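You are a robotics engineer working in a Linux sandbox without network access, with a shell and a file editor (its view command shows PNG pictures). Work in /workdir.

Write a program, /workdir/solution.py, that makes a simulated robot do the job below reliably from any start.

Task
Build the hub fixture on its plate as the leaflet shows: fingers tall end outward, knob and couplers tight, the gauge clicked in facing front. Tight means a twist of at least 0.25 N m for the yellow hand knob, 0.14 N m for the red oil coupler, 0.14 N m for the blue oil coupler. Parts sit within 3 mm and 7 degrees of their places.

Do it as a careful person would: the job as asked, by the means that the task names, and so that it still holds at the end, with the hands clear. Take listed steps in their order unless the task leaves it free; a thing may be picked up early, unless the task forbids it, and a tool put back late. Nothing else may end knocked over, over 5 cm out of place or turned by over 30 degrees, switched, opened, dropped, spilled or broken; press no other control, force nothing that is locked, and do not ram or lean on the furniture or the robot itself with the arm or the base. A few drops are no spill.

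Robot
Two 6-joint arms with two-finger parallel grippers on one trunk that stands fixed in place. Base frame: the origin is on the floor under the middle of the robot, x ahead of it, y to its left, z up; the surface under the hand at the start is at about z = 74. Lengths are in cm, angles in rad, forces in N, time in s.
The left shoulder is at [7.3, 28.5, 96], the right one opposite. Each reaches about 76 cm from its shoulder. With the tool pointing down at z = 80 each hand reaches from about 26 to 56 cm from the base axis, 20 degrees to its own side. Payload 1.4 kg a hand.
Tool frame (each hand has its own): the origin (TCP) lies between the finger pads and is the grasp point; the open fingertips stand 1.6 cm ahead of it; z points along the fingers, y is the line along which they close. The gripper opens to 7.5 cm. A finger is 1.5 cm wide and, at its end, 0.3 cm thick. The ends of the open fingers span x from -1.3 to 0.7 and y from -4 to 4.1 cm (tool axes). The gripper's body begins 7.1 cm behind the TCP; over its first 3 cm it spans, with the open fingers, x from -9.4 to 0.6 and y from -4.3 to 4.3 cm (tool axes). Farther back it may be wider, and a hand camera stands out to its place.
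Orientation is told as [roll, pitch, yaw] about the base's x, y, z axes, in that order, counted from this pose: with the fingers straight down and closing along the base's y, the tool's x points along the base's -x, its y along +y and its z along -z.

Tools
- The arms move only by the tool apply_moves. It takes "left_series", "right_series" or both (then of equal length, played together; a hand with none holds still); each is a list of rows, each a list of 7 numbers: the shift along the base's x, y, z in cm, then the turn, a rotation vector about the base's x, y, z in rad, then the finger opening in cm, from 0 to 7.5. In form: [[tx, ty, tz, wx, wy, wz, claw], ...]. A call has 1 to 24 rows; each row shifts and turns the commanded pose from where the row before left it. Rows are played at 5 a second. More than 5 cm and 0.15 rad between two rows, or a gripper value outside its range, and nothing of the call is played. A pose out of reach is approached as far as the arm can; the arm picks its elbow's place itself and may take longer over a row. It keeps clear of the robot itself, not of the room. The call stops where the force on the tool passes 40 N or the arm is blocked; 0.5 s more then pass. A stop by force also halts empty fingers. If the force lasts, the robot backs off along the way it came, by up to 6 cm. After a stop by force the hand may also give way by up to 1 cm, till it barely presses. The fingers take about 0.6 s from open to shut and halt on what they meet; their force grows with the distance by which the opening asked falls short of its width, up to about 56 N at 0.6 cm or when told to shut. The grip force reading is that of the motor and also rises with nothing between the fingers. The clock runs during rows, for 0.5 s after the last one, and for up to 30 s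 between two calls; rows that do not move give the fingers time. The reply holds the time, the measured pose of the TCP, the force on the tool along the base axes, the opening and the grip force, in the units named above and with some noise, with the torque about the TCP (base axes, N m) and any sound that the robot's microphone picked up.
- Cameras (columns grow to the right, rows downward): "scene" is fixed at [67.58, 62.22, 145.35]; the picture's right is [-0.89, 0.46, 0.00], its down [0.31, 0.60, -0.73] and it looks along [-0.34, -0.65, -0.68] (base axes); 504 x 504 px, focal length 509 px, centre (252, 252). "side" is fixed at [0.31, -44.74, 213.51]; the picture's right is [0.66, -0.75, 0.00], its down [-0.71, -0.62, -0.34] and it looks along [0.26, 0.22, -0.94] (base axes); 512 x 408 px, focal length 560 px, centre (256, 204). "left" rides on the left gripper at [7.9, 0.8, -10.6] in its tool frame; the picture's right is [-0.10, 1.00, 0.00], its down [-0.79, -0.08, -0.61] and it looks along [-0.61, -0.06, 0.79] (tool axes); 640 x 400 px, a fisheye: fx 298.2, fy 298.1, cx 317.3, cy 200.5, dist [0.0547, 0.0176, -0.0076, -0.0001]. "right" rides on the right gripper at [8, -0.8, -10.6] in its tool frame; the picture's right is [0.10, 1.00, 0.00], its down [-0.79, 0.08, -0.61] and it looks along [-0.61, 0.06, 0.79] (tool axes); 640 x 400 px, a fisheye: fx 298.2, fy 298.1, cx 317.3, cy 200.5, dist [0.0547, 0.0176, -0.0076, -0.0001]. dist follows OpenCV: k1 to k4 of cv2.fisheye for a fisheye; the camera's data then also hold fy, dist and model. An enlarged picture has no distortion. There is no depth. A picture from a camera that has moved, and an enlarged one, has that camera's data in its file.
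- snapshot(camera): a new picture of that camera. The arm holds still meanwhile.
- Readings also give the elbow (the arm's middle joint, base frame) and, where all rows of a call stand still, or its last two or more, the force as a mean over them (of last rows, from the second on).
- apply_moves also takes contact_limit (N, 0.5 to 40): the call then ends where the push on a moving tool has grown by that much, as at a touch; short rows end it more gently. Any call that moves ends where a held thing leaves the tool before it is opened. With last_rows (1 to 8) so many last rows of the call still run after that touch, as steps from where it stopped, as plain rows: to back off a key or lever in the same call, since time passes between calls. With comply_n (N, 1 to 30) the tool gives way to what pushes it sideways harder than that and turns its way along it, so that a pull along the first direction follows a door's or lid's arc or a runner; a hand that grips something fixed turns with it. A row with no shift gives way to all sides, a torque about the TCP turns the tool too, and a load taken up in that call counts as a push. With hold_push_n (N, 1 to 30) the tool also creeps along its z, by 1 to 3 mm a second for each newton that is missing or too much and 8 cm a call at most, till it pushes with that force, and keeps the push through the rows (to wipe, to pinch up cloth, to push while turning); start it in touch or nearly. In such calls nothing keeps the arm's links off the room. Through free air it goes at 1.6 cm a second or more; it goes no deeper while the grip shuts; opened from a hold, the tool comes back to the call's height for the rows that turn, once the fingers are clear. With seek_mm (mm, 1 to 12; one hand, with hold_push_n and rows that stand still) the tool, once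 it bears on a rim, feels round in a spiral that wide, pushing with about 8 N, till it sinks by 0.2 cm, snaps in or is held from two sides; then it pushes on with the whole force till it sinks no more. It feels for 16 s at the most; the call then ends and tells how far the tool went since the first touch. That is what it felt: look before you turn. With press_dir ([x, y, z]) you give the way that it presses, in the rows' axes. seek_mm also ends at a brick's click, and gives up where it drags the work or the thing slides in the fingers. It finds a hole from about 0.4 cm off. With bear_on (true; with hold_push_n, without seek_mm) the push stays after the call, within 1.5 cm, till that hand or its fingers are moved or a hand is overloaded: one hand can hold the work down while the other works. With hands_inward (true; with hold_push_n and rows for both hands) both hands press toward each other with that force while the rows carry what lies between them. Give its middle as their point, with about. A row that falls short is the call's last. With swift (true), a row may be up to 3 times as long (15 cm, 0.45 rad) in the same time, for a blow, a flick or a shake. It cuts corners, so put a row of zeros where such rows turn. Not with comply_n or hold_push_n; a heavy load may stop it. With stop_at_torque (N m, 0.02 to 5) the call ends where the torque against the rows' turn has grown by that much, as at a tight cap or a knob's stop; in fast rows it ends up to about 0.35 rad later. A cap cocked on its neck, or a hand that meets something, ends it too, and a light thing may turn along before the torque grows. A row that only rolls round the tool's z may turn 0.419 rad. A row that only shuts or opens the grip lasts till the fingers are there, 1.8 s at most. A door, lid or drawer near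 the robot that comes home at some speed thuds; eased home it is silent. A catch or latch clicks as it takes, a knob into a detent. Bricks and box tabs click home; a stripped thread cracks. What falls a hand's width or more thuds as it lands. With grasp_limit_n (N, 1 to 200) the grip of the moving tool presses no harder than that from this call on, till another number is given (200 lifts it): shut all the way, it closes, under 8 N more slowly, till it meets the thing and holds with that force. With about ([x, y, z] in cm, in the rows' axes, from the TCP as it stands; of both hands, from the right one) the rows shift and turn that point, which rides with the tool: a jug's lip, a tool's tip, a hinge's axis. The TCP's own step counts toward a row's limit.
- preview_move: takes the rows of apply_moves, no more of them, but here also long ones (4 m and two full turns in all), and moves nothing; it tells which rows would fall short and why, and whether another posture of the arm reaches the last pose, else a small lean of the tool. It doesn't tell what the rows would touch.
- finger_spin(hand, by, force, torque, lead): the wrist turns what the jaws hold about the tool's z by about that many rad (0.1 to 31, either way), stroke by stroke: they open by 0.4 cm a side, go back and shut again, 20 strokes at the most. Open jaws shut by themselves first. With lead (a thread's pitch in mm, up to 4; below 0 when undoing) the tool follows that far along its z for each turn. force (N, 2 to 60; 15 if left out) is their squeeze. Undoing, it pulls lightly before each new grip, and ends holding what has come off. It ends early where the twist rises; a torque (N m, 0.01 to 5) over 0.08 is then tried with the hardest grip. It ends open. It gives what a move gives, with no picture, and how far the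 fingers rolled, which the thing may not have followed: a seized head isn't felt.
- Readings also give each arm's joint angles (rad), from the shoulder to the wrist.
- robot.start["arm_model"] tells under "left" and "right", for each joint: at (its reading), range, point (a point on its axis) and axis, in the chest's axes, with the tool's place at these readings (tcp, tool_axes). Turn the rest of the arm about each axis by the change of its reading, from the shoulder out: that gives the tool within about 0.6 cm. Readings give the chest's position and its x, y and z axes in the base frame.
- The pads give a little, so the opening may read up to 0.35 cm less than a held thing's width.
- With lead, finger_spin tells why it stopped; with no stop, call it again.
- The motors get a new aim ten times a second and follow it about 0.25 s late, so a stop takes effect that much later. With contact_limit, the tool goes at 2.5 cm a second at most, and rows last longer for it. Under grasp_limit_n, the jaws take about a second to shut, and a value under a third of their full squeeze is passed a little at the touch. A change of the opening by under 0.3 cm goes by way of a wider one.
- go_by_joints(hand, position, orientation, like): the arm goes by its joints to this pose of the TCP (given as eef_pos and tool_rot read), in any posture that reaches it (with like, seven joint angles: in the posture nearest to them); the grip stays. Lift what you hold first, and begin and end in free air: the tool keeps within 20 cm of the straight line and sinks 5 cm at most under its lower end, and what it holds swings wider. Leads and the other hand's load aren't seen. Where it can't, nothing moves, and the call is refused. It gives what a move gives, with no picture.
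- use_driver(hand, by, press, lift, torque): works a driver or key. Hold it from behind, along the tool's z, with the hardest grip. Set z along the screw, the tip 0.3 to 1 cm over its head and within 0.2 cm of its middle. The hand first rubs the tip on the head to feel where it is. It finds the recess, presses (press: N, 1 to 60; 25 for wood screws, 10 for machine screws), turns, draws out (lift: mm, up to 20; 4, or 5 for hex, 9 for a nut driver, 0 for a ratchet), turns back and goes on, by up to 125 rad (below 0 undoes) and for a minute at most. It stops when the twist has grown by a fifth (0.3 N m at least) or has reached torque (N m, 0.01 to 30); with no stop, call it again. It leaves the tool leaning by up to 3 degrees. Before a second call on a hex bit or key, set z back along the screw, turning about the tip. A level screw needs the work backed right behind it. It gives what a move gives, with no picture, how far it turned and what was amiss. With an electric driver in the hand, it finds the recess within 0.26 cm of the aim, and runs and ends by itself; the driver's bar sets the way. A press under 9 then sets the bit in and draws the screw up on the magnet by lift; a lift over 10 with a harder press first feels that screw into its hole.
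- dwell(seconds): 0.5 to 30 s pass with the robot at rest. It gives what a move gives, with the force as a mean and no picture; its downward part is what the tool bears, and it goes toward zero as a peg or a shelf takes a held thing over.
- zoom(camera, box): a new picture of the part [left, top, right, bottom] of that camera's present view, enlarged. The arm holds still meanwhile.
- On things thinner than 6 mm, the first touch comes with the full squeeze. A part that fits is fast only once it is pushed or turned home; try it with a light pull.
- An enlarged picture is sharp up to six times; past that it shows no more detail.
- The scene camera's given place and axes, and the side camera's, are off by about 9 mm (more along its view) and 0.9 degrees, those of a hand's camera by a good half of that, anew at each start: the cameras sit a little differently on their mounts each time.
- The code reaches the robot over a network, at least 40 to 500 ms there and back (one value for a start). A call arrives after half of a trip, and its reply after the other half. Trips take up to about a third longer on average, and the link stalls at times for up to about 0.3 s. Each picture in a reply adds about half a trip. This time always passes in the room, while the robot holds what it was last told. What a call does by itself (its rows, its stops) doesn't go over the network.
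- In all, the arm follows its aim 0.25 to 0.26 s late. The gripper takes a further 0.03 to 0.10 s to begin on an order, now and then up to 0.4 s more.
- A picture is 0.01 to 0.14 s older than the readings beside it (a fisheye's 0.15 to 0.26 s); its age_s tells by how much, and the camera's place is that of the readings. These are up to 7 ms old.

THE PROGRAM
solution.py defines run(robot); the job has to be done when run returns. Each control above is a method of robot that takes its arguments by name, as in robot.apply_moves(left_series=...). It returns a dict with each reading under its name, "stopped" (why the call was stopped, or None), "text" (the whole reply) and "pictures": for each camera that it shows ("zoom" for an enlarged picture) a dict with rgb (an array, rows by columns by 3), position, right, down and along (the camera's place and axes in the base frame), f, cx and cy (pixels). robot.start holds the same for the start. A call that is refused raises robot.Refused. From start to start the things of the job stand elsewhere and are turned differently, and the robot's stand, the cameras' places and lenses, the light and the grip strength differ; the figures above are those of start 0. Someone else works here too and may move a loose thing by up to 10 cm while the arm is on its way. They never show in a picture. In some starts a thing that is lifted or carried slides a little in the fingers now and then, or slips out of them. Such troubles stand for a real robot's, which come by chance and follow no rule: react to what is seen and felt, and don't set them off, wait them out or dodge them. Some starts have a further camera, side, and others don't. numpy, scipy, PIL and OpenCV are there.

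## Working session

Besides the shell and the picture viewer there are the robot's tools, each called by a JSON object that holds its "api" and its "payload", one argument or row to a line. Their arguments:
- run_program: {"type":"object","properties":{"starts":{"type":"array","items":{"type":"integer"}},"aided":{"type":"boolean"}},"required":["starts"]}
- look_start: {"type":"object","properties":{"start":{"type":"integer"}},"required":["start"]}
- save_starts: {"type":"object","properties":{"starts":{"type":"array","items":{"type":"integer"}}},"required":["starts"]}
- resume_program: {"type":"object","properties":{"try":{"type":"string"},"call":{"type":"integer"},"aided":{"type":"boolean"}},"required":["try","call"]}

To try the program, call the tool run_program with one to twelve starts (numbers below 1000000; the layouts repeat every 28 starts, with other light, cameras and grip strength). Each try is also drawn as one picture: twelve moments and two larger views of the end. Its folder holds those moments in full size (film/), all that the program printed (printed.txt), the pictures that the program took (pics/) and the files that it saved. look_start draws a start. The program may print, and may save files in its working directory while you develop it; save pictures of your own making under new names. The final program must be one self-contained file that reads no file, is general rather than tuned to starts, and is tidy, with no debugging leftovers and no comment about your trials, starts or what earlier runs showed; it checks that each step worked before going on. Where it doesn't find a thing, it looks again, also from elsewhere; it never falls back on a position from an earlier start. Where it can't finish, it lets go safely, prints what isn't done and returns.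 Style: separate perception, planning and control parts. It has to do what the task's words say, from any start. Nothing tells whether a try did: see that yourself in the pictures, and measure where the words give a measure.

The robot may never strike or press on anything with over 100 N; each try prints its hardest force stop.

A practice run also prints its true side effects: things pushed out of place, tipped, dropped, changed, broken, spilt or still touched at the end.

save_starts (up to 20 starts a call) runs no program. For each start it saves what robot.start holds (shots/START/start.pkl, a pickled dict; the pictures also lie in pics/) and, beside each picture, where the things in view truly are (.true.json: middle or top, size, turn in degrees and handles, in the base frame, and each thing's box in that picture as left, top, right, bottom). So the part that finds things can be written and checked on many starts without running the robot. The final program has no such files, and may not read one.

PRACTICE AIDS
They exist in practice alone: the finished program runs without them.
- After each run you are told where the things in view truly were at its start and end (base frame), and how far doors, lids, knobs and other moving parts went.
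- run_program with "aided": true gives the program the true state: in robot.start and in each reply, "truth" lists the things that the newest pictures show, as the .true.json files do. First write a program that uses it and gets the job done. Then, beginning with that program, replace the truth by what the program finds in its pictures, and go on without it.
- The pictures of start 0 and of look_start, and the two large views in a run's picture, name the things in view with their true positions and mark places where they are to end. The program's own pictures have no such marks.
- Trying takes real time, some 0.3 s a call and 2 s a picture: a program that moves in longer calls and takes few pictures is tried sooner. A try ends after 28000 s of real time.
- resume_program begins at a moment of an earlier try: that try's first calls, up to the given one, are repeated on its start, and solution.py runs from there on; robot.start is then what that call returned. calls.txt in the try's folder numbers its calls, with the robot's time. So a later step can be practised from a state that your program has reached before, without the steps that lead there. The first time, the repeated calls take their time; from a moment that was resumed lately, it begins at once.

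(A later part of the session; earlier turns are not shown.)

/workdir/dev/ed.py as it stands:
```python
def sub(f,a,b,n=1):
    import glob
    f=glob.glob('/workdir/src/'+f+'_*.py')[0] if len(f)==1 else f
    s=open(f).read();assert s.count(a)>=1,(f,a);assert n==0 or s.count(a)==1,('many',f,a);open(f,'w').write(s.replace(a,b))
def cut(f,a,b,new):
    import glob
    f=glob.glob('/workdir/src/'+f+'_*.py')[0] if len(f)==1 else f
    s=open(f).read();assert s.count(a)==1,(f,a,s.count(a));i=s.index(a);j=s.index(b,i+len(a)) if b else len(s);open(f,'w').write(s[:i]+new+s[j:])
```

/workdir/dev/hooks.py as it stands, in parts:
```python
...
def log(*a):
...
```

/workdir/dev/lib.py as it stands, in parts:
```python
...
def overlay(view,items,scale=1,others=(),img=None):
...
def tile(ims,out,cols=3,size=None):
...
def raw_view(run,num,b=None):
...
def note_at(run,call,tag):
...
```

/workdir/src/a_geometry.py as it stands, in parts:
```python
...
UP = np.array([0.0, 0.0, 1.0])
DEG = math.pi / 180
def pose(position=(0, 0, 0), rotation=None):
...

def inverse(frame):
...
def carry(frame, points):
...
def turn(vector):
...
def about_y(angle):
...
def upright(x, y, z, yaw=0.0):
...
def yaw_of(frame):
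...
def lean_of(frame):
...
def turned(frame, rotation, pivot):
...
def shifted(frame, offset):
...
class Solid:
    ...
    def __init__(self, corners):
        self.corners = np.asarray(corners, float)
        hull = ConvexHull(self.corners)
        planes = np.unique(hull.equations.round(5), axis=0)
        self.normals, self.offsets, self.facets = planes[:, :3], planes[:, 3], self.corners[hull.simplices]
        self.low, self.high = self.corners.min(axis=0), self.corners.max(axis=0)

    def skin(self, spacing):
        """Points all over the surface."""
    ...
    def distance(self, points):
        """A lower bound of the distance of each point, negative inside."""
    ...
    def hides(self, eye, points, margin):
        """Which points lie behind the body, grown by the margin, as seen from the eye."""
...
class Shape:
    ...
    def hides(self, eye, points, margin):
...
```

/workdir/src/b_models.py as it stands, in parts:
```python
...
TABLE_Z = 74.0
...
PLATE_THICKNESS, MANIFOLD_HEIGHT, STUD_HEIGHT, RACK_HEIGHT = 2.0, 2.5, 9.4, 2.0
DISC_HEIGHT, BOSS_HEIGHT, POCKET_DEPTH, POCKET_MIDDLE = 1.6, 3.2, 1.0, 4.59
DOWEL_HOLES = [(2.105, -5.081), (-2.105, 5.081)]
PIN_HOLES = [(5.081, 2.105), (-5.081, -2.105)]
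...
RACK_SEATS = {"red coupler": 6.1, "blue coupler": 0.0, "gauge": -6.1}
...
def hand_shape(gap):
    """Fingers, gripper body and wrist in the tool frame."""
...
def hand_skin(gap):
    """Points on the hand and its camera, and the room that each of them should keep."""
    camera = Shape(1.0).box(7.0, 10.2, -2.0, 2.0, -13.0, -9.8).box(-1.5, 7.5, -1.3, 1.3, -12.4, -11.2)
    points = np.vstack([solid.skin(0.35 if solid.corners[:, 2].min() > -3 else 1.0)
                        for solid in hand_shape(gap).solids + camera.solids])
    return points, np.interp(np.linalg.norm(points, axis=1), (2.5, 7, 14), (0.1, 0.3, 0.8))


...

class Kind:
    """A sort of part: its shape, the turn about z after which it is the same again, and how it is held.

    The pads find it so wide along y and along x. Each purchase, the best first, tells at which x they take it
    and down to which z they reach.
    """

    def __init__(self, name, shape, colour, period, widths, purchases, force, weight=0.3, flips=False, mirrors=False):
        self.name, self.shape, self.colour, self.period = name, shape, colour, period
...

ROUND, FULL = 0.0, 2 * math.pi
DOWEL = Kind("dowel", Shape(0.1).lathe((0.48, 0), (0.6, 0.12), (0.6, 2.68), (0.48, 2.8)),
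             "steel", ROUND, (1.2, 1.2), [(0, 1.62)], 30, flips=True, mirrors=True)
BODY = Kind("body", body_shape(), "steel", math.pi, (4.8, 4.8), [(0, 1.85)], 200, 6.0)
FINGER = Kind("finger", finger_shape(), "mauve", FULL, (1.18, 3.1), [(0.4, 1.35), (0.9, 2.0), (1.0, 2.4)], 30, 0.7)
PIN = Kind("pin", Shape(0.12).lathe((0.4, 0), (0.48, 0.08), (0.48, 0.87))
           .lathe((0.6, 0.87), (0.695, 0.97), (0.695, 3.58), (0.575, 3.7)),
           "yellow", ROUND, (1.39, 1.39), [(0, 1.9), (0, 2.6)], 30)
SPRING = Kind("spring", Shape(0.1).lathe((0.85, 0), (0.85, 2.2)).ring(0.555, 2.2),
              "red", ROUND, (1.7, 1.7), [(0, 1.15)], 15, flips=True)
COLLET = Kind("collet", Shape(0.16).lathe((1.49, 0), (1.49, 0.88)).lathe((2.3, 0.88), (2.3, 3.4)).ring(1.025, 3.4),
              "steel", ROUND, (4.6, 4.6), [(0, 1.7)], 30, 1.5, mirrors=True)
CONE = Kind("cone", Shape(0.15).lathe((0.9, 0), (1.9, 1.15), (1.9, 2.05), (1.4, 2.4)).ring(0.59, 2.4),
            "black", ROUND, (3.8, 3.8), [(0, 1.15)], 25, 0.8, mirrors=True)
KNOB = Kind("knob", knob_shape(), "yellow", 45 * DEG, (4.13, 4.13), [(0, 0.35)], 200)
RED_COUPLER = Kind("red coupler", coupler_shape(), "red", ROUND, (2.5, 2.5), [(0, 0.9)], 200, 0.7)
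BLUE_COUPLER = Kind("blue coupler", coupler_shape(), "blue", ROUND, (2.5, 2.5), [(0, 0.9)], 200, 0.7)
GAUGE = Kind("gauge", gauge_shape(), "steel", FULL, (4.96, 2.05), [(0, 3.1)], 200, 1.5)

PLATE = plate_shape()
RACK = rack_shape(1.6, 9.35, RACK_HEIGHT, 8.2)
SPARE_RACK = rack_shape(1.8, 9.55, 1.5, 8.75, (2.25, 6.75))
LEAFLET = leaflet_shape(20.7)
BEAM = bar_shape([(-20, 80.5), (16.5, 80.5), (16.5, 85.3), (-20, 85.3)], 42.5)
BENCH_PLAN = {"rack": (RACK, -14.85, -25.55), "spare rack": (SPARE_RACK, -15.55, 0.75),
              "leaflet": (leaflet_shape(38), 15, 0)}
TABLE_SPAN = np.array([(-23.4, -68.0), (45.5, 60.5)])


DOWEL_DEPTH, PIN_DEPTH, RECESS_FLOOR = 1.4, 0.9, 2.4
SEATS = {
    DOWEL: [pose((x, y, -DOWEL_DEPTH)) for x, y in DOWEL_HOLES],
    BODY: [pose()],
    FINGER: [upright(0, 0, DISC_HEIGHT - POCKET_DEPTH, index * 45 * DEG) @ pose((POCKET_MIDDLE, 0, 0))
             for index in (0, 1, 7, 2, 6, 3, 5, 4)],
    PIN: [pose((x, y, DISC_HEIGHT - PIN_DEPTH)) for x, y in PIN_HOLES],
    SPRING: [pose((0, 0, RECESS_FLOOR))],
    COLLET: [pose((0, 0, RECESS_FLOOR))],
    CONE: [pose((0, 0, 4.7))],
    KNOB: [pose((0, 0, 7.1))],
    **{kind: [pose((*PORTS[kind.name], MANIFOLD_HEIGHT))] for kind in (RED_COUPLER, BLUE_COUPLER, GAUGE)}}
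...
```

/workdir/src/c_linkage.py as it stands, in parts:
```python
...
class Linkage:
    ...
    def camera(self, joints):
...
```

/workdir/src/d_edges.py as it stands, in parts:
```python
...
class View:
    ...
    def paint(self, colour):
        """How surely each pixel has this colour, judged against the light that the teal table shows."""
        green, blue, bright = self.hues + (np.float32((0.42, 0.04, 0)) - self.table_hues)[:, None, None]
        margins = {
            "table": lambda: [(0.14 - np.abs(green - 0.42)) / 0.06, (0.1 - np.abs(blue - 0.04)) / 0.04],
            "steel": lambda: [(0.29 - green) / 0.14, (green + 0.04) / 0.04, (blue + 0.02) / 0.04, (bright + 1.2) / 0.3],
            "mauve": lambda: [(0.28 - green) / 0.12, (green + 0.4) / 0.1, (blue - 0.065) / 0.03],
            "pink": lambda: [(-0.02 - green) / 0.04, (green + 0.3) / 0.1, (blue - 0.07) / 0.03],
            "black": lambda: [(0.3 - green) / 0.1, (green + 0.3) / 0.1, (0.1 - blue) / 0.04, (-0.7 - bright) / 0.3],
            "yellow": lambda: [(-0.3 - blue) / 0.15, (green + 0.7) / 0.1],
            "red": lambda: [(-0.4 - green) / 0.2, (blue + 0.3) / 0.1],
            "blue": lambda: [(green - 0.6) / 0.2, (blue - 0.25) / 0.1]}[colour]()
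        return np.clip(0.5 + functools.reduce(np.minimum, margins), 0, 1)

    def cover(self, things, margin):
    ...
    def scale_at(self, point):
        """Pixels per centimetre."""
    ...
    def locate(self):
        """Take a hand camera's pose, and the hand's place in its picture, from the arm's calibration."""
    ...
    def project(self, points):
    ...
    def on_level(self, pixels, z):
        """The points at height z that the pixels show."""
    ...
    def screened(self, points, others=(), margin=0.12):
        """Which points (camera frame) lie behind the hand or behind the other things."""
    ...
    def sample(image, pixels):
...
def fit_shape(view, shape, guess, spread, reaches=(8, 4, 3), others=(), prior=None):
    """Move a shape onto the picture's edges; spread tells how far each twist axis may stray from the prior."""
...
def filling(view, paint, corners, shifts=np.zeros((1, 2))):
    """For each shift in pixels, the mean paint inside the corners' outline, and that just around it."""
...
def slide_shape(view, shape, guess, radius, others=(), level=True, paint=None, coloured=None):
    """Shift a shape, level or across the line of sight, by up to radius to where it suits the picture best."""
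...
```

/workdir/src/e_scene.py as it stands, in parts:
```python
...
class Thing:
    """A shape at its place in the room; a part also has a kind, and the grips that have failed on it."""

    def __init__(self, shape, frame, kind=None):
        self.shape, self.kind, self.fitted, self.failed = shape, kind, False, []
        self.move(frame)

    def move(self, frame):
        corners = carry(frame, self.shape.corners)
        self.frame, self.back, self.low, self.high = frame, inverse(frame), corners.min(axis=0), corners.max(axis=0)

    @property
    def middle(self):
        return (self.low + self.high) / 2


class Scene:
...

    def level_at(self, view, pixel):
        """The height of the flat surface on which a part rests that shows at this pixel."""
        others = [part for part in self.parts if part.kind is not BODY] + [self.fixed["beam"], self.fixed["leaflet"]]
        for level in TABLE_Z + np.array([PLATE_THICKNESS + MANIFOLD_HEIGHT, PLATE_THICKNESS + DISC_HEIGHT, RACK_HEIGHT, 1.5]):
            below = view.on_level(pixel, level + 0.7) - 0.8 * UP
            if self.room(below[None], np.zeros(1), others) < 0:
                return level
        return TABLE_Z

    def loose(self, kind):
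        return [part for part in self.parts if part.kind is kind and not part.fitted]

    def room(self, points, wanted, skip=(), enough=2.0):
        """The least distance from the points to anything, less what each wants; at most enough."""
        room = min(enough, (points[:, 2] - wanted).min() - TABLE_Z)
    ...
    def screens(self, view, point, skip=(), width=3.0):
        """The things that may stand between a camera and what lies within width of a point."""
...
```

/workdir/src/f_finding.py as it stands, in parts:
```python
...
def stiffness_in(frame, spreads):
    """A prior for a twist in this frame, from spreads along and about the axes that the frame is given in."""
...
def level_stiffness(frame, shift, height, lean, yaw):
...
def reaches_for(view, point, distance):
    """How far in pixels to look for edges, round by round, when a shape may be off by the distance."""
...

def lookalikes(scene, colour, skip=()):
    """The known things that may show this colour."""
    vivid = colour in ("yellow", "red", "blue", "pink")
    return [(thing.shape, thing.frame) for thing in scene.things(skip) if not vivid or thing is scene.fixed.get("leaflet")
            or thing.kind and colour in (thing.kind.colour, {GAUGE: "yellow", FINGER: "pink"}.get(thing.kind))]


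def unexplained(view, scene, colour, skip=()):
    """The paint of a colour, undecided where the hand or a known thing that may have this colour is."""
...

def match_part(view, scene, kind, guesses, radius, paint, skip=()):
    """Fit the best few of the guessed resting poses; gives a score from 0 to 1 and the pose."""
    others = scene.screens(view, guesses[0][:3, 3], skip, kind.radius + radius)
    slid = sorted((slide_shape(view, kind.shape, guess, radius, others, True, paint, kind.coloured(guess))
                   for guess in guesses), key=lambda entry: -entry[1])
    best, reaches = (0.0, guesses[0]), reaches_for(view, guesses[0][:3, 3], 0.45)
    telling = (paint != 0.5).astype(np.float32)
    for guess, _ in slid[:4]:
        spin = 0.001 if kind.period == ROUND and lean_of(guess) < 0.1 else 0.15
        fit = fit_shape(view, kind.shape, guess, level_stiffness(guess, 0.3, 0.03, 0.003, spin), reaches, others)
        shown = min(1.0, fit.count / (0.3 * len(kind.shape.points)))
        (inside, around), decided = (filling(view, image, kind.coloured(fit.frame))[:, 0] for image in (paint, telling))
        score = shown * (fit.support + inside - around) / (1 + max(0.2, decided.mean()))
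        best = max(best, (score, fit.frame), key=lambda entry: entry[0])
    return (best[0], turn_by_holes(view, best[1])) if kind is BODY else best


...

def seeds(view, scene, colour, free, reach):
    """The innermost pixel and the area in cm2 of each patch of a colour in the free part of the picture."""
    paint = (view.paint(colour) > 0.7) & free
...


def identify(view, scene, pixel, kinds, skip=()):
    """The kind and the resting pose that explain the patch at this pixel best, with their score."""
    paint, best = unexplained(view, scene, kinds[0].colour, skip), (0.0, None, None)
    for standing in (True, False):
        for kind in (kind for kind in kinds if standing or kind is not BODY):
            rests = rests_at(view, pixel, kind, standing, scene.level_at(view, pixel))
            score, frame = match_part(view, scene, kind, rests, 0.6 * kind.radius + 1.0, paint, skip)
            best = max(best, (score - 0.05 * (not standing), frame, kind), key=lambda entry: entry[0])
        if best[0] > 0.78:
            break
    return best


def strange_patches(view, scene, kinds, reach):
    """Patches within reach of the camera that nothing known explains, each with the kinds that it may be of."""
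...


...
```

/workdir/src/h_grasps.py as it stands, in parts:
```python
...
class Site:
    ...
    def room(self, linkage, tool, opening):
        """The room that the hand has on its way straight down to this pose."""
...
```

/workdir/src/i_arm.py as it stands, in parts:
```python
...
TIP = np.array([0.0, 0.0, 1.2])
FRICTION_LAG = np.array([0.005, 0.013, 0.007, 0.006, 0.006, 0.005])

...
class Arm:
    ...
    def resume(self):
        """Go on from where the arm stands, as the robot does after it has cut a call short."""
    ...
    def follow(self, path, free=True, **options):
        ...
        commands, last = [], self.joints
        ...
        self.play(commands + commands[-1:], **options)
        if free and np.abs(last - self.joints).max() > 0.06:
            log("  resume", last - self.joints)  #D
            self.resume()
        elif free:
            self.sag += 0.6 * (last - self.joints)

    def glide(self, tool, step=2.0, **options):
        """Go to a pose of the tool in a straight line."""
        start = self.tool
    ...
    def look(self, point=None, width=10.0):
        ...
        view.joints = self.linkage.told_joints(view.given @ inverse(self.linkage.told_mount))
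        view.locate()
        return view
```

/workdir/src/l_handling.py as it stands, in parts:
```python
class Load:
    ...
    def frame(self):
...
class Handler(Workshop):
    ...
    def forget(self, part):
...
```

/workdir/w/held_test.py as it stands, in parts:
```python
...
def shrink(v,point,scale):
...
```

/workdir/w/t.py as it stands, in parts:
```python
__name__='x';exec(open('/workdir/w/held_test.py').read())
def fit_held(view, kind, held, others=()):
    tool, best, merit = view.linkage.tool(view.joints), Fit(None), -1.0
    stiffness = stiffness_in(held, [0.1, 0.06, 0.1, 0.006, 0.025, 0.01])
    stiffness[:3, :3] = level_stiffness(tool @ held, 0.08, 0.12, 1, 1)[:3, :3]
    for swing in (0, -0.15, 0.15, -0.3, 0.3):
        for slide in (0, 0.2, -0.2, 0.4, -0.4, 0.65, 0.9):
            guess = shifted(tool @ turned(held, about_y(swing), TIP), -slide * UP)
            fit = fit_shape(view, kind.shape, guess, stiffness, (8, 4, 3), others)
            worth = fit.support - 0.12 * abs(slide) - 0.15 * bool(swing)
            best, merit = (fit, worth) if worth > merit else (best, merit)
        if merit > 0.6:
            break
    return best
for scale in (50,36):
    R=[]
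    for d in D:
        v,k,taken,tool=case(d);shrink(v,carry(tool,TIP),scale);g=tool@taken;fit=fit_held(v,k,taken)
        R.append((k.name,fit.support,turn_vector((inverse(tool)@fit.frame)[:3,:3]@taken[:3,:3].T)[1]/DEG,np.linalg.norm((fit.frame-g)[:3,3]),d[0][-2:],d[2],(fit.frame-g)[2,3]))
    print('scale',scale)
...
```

View /workdir/start0/pics/000_scene.png

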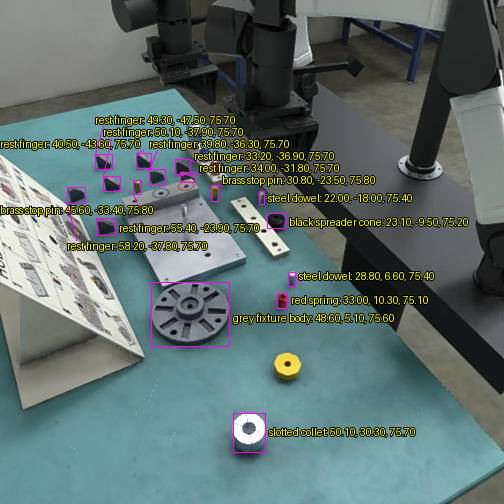

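```bash
cd /workdir; cp -r src w/src_ctx7; cat > w/e1.py <<'EOF'
exec(open('dev/ed.py').read())
# ---- models
sub('a','''        self.low, self.high = self.corners.min(axis=0), self.corners.max(axis=0)

    def skin''','''        self.low, self.high, self.volume = self.corners.min(axis=0), self.corners.max(axis=0), hull.volume

    @property
    def centroid(self):
        inner = self.corners.mean(axis=0)
        volumes = np.abs(np.linalg.det(self.facets - inner))
        return np.average((self.facets.sum(axis=1) + inner) / 4, axis=0, weights=volumes)

    def skin''')
sub('b','''    points = np.vstack([solid.skin(0.35 if solid.corners[:, 2].min() > -3 else 1.0)
                        for solid in hand_shape(gap).solids + camera.solids])
    return''','''    points = np.vstack([solid.skin(0.35 if solid.corners[:, 2].min() > -3 else 0.8)
                        for solid in hand_shape(gap).solids + camera.solids])
    if gap <= 3:
        points = np.vstack([points, points[np.abs(points[:, 1] - gap / 2) < 0.01] * (1, 0, 1)])
    return''')
cut('b','class Kind:','ROUND, FULL = 0.0','''ROUND, FULL = 0.0, 2 * math.pi
CLOSINGS = np.array([(0.0, 1.0, 0.0), (1.0, 0.0, 0.0)])


class Kind:
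    """A sort of part: its shape, the turn about z after which it is the same again, and how it is held.

    The pads close along its y or, across that, along its x, and find it so wide. Each purchase, the best first,
    tells at which x they take it when it stands and down to which z they reach.
    """

    def __init__(self, name, shape, colour, period, widths, purchases, force, weight=0.3, flips=False, mirrors=False):
        self.name, self.shape, self.colour, self.period = name, shape, colour, period
        self.widths, self.purchases, self.force, self.flips, self.mirrors = widths, purchases, force, flips, mirrors
        self.weight, corners = weight, shape.corners
        self.radius, self.height = np.linalg.norm(corners[:, :2], axis=1).max(), corners[:, 2].max()
        self.middle = np.array([0, 0, self.height / 2])
        self.skin = np.vstack([solid.skin(0.8) for solid in shape.solids])
        self.balance = np.average([solid.centroid for solid in shape.solids], axis=0,
                                  weights=[solid.volume for solid in shape.solids])

    def coloured(self, frame):
        """The corners of what shows the part's own colour; polished sides mirror the table instead."""
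        corners = carry(frame, self.shape.corners)
        return corners[corners[:, 2] > corners[:, 2].mean()] if self.mirrors else corners

    def tipped(self, across, degrees):
        """The pose on the ground, with the middle over the origin, when it is tipped about a line of closing."""
        tip = turn(degrees * DEG * CLOSINGS[across])
        return pose((*-(tip @ self.middle)[:2], -(self.shape.corners @ tip[2]).min()), tip)

    @functools.cached_property
    def basins(self):
        """Each way to rest: the line and the degrees of its tip, and how far it may be off and still sink back."""
        basins = []
        for across in (0, 1) if self.period == FULL else (0,):
            heights = [carry(self.tipped(across, degrees), self.balance)[2] for degrees in range(360)]
            for degrees in range(-179 if self.period == FULL else 0, 91 if self.flips else 181 - 30 * across):
                back, forth = (next(step for step in range(360) if heights[(degrees + sign * (step + 1)) % 360]
                                    <= heights[(degrees + sign * step) % 360]) for sign in (-1, 1))
                if back and forth and back + forth > 8:
                    basins.append((across, degrees, -back, forth))
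        return basins

    def rests(self, standing):
        """Poses in which it can stand as it is to be fitted, or else rest otherwise, with its middle over the origin."""
        for across, degrees, _, _ in self.basins:
            if standing == (degrees == 0) and (degrees or not across):
                period = self.period if degrees % 180 == 0 else math.pi if self.flips else FULL
                for yaw in np.arange(0, max(period, 0.01), min(20 * DEG, 0.8 / self.radius)):
                    yield upright(0, 0, 0, yaw) @ self.tipped(across, degrees)

    def settled(self, frame, level):
        """The rest on this level that is nearest to a pose."""
        rest = max((self.tipped(*basin[:2]) for basin in self.basins), key=lambda rest: rest[2, :3] @ frame[2, :3])
        return upright(*carry(frame, self.middle)[:2], level, yaw_of(frame @ inverse(rest))) @ rest

    @functools.lru_cache(maxsize=None)
    def face(self, across):
        """The points of its middle plane at which it has its full width between the pads."""
        steps = np.arange(-3, 7, 0.125)
        points = np.array([side * CLOSINGS[1 - across] + z * UP for side in steps for z in steps])
        half = (np.ptp(self.shape.corners @ CLOSINGS[across]) / 2 - 0.075) * CLOSINGS[across]
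        inside = [np.min([solid.distance(points + sign * half) for solid in self.shape.solids], axis=0) < 0
                  for sign in (1, -1)]
        return points[inside[0] & inside[1]]


''')
sub('b','''ROUND, FULL = 0.0, 2 * math.pi
DOWEL =''','DOWEL =')
sub('b','''(1.2, 1.2), [(0, 1.62)], 30''','''(1.2, 1.2), [(0, 1.62), (0, 2.1)], 30''')
sub('b','''(1.7, 1.7), [(0, 1.15)], 15''','''(1.7, 1.7), [(0, 1.15), (0.35, 1.15), (-0.35, 1.15)], 15''')
# ---- views
sub('d','''    @property
    def tone(self):''','''    def shrink(self, share):
        """Make the picture smaller, to this share of its width."""
        size = np.round(np.array([self.width, self.height]) * share).astype(int)
        shares = size / (self.width, self.height)
        self.rgb = cv2.resize(self.rgb, size.tolist(), interpolation=cv2.INTER_AREA)
        self.focal, self.centre = self.focal * shares, (self.centre + 0.5) * shares - 0.5
        self.width, self.height = size.tolist()
        self.forget()

    @property
    def tone(self):''')
sub('i','''        view.locate()
        return view''','''        view.locate()
        if point is not None and view.scale_at(point) > DETAIL:
            view.shrink(DETAIL / view.scale_at(point))
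        return view''')
sub('i','''FRICTION_LAG =''','''DETAIL = 38.0
FRICTION_LAG =''')
sub('i','''        if free and np.abs(last - self.joints).max() > 0.06:
            log("  resume", last - self.joints)  #D
            self.resume()
        elif free:
            self.sag += 0.6 * (last - self.joints)
''','''        if free and np.abs(last - self.joints).max() > 0.06:
            log("  resume", last - self.joints)  #D
            self.command, self.heading = self.joints + self.sag, np.zeros(6)
        elif free:
            sag = self.sag + 0.6 * (last - self.joints)
            self.sag = np.clip(sag, -0.04, 0.04)
            self.command = self.command + self.sag - sag
''')
cut('f','def fit_held','def lookalikes','''def fit_held(view, kind, held, others=()):
    """Fit a part between the pads. It may have slid down or swung about the line along which they close."""
    tool, best, most = view.linkage.tool(view.joints), None, -np.inf
    stiffness = stiffness_in(held, [0.1, 0.06, 0.1, 0.006, 0.025, 0.01])
    stiffness[:3, :3] = level_stiffness(tool @ held, 0.08, 0.12, 1, 1)[:3, :3]
    for swing in (0, -0.15, 0.15, -0.3, 0.3):
        for slide in (0, 0.2, -0.2, 0.4, -0.4, 0.65, 0.9):
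            guess = shifted(tool @ turned(held, about_y(swing), TIP), -slide * UP)
            fit = fit_shape(view, kind.shape, guess, stiffness, others=others)
            worth = fit.support - 0.12 * abs(slide) - 0.15 * bool(swing)
            if worth > most:
                best, most = fit, worth
        if most > 0.6:
            break
    return best


''')
EOF
python w/e1.py; cd w; python - <<'EOF'
exec(open('/workdir/dev/lib.py').read())
for k in SEATS:
    t=time.time();print(k.name,k.balance,k.basins,len(list(k.rests(True))),len(list(k.rests(False))),[(len(k.face(a)),k.face(a).min(0),k.face(a).max(0)) for a in ((0,1) if k.period==FULL else (0,)) if len(k.face(a))],round(time.time()-t,2))
print([len(hand_skin(g)[0]) for g in (1.5,3,3.5)])
EOF
```

```text
dowel [0.  0.  1.4] [(0, 0, -19, 19), (0, 90, -71, 71)] 1 9 [(106, array([-0.25 ,  0.   ,  0.125]), array([0.25, 0.  , 2.75]))] 0.04
body [0.    0.    0.977] [(0, 0, -83, 83), (0, 90, -7, 4), (0, 180, -86, 86)] 27 81 [(108, array([-0.5  ,  0.   ,  0.125]), array([0.5, 0. , 1.5]))] 0.05
finger [ 0.193 -0.     1.463] [(0, -137, -78, 45), (0, -90, -2, 40), (0, 0, -50, 43), (0, 90, -47, 55), (1, -90, -73, 68), (1, 0, -22, 22), (1, 90, -68, 73)] 18 90 [(547, array([-1.5  ,  0.   ,  0.125]), array([1.5  , 0.   , 3.375])), (108, array([ 0.   , -0.5  ,  0.125]), array([0. , 0.5, 1.5]))] 0.11
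pin [ 0.    -0.     2.047] [(0, 0, -11, 11), (0, 90, -79, 71), (0, 180, -19, 19)] 1 19 [(108, array([-0.25,  0.  ,  1.  ]), array([0.25 , 0.   , 3.625]))] 0.05
spring [ 0.  -0.   1.1] [(0, 0, -38, 38), (0, 90, -52, 52)] 1 9 [(85, array([-0.25 ,  0.   ,  0.125]), array([0.25 , 0.   , 2.125]))] 0.04
collet [ 0.    -0.     1.923] [(0, 0, -38, 38), (0, 47, -9, 19), (0, 90, -24, 33), (0, 180, -57, 57)] 1 39 [(180, array([-0.5,  0. ,  1. ]), array([0.5  , 0.   , 3.375]))] 0.05
cone [ 0.    -0.     1.369] [(0, 0, -33, 33), (0, 49, -16, 34), (0, 90, -7, 20), (0, 180, -70, 70)] 1 37 [(70, array([-0.5  ,  0.   ,  1.125]), array([0.5, 0. , 2. ]))] 0.05
knob [ 0.   -0.    1.05] [(0, 0, -72, 72), (0, 90, -18, 21), (0, 180, -69, 69)] 3 21 [(99, array([-0.5,  0. ,  0.5]), array([0.5 , 0.  , 1.75]))] 0.06
red coupler [0.    0.    1.385] [(0, 0, -12, 12), (0, 92, -80, 73), (0, 180, -15, 15)] 1 19 [(57, array([-0.375,  0.   ,  0.125]), array([0.375, 0.   , 2.625]))] 0.05
blue coupler [0.    0.    1.385] [(0, 0, -12, 12), (0, 92, -80, 73), (0, 180, -15, 15)] 1 19 [(57, array([-0.375,  0.   ,  0.125]), array([0.375, 0.   , 2.625]))] 0.05
gauge [-0.022 -0.     3.689] [(0, -90, -72, 85), (0, 0, -5, 6), (0, 90, -84, 72), (0, 180, -18, 18), (1, -172, -8, 5), (1, -157, -10, 3), (1, -142, -12, 1), (1, -69, -72, 64), (1, 0, -5, 5), (1, 69, -64, 72), (1, 142, -1, 12)] 21 189 [(138, array([-1.   ,  0.   ,  3.625]), array([0.875, 0.   , 4.625])), (1177, array([ 0.   , -2.375,  1.75 ]), array([0.   , 2.375, 6.5  ]))] 0.12
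[4092, 4219, 3844]
```

```bash
cd /workdir; cat > w/e2.py <<'EOF'
exec(open('dev/ed.py').read())
sub('b','''            for degrees in range(-179 if self.period == FULL else 0, 91 if self.flips else 181 - 30 * across):''','''            for degrees in range(-140 if self.period == FULL else 0, 91 if self.flips or self.period == FULL else 181):''')
sub('b','''if back and forth and back + forth > 8:''','''if back and forth and (back + forth > 20 or not degrees):''')
sub('d','''            "blue": lambda: [(green - 0.6) / 0.2, (blue - 0.25) / 0.1]}[colour]()
        return np.clip(0.5 + functools.reduce(np.minimum, margins), 0, 1)''','''            "blue": lambda: [(green - 0.6) / 0.2, (blue - 0.25) / 0.1]}[colour]()
        margin = functools.reduce(np.minimum, margins)
        return np.clip(0.5 + (np.maximum(margin, (-1.3 - bright) / 0.3) if colour == "mauve" else margin), 0, 1)''')
cut('e','    def level_at','    def loose','''    def level_at(self, view, pixel):
        """The height of the flat surface on which a part rests that shows at this pixel."""
        others = [part for part in self.parts if part.kind is not BODY or not part.fitted]
        others += [self.fixed["beam"], self.fixed["leaflet"]]
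        for level in TABLE_Z + np.array([PLATE_THICKNESS + MANIFOLD_HEIGHT, PLATE_THICKNESS + DISC_HEIGHT, RACK_HEIGHT, 1.5]):
            below = view.on_level(pixel, level + 0.7) - 0.8 * UP
            if self.room(below[None], np.zeros(1), others) < 0:
                return level
        return TABLE_Z

    def rack_seat(self, name):
        return self.fixed["rack"].frame @ pose((0, RACK_SEATS[name], RACK_HEIGHT))

''')
cut('f','def match_part','def seeds','''Match = collections.namedtuple("Match", "score support kind frame")
NO_MATCH = Match(0.0, 0.0, None, None)


def by_score(match):
    return match.score


def match_part(view, scene, kind, guesses, radius, paint, skip=()):
    """Fit the best few of the guessed resting poses, and judge them by edges and colour from 0 to 1."""
    others = scene.screens(view, guesses[0][:3, 3], skip, kind.radius + radius)
    slid = sorted((slide_shape(view, kind.shape, guess, radius, others, True, paint, kind.coloured(guess))
                   for guess in guesses), key=lambda entry: -entry[1])
    best, reaches = NO_MATCH, reaches_for(view, guesses[0][:3, 3], 0.45)
    telling = (paint != 0.5).astype(np.float32)
    for guess, _ in slid[:4]:
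        spin = 0.001 if kind.period == ROUND and abs(guess[2, 2]) > 0.99 else 0.15
        fit = fit_shape(view, kind.shape, guess, level_stiffness(guess, 0.3, 0.03, 0.003, spin), reaches, others)
        shown = min(1.0, fit.count / (0.3 * len(kind.shape.points)))
        (inside, around), decided = (filling(view, image, kind.coloured(fit.frame))[:, 0] for image in (paint, telling))
        score = shown * (fit.support + inside - around) / (1 + max(0.2, decided.mean()))
        best = max(best, Match(score, shown * fit.support, kind, fit.frame), key=by_score)
    return best._replace(frame=turn_by_holes(view, best.frame)) if best.kind is BODY else best


def hole_at(view, frame, hole):
    """How much darker a spot of the body's top is than what is round it, and the radius of the dark patch."""
    radii, angles = np.arange(0.025, 0.9, 0.05), np.arange(24) * 15 * DEG
    rings = np.dstack([hole + radii[:, None, None] * np.c_[np.cos(angles), np.sin(angles)], np.full((18, 24), DISC_HEIGHT)])
    points, eye = carry(inverse(view.frame) @ frame, rings), carry(inverse(frame), view.frame[:3, 3])
    pixels = view.pixels(points)
    if (not view.inside(pixels).all() or view.screened(points[-1]).any()
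            or BODY.shape.hides(eye, rings[-1] + 0.15 * UP, 0.1).any()):
        return None
    reds = view.sample(view.tone, pixels)[..., 0]
    around, core = np.median(reds[-2:]), np.median(reds[4:8])
    return around - core, 0.4 + 0.05 * (reds[8:15] < (around + core) / 2).mean(axis=1).sum()


def turn_by_holes(view, frame):
    """The body's pockets look alike after each eighth of a turn; its wide dowel holes and its pin holes tell which."""
    def evidence(candidate):
        holes = zip((1, 1, -1, -1), (hole_at(view, candidate, hole) for hole in DOWEL_HOLES + PIN_HOLES))
        return sum(0.3 + sign * (hole[1] - 0.54) if hole[0] > 0.12 else -0.3 for sign, hole in holes if hole)

    turns = [frame @ upright(0, 0, 0, eighths * 45 * DEG) for eighths in (0, 1, -1, 2)]
    log("holes", [round(float(evidence(each)), 3) for each in turns])  #D
    return max(turns, key=lambda candidate: evidence(candidate) + 0.04 * (candidate is turns[0]))


def rests_at(view, scene, pixel, kind, standing):
    """The resting poses of a kind whose middle shows at the pixel."""
    if standing and kind.name in RACK_SEATS:
        seat = scene.rack_seat(kind.name)
        if np.linalg.norm(view.on_level(pixel, carry(seat, kind.middle)[2]) - carry(seat, kind.middle)) < 2.5:
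            return [seat]
    level = scene.level_at(view, pixel)
    return [shifted(rest, (*view.on_level(pixel, level + carry(rest, kind.middle)[2])[:2], level))
            for rest in kind.rests(standing)]


''')
cut('f','def identify','def strange_patches','''def identify(view, scene, pixel, kinds, skip=()):
    """The kind and the resting pose that explain the patch at this pixel best."""
    paint, best = unexplained(view, scene, kinds[0].colour, skip), NO_MATCH
    for standing, kind in itertools.product((True, False), kinds):
        if standing or best.score < 0.78:
            rests = rests_at(view, scene, pixel, kind, standing)
            match = match_part(view, scene, kind, rests, 0.6 * kind.radius + 1.0, paint, skip)
            best = max(best, match._replace(score=match.score - 0.05 * (not standing)), key=by_score)
    return best


''')
EOF
python w/e2.py; cd w; cat > t1.py <<'EOF'
__name__='x';exec(open('/workdir/w/held_test.py').read())
ims=[]
for run,call in (('037_start35',288),('037_start35',295),('037_start37',351),('037_start53',698),('037_start54',325),('037_start54',400),('037_start54',596)):
    n=note_at(run,call,'refind');v=raw_view(run,n);sc=v.b.scene
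    part=min([p for p in sc.parts if not p.fitted],key=lambda p:np.linalg.norm((p.frame-v.frames[0])[:3,3]))
    shrink(v,part.middle,38);k=part.kind
    paint=unexplained(v,sc,k.colour,[part]);m=match_part(v,sc,k,[part.frame],1.3,paint,[part]);m2=identify(v,sc,v.project(part.middle),[k],[part])
    print(run,call,k.name,np.round(m[:2],2),np.round(m2[:2],2),lean_of(m2.frame)/DEG,(m.frame-part.frame)[:3,3])
    ims+=[overlay(v,[(k.shape,m.frame)]),cv2.cvtColor((paint*255).astype(np.uint8),cv2.COLOR_GRAY2BGR)]
tile(ims,'a.png',6,280)
EOF
python t1.py
```

```text
037_start35 288 finger [0.59 0.88] [0.6  0.88] 0.11129564591053441 [-0.364  0.442 -0.008]
037_start35 295 finger [0.55 0.76] [0.58 0.83] 0.21232887499807337 [-0.025  0.103 -0.009]
037_start37 351 finger [0.58 0.91] [0.58 0.92] 0.08606849663938554 [-0.344 -0.301  0.015]
037_start53 698 finger [0.6  0.99] [0.6  0.99] 0.051969702720075936 [-0.208 -0.447  0.004]
037_start54 325 finger [0.59 0.76] [0.61 0.89] 89.9975338400915 [-0.484 -0.427  0.002]
037_start54 400 collet [0.57 0.59] [0.58 0.61] 0.10074008615120314 [-0.075 -0.265 -0.033]
037_start54 596 blue coupler [0.55 0.64] [0.54 0.63] 0.01420375482319268 [-0.25   0.075  0.013]
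```

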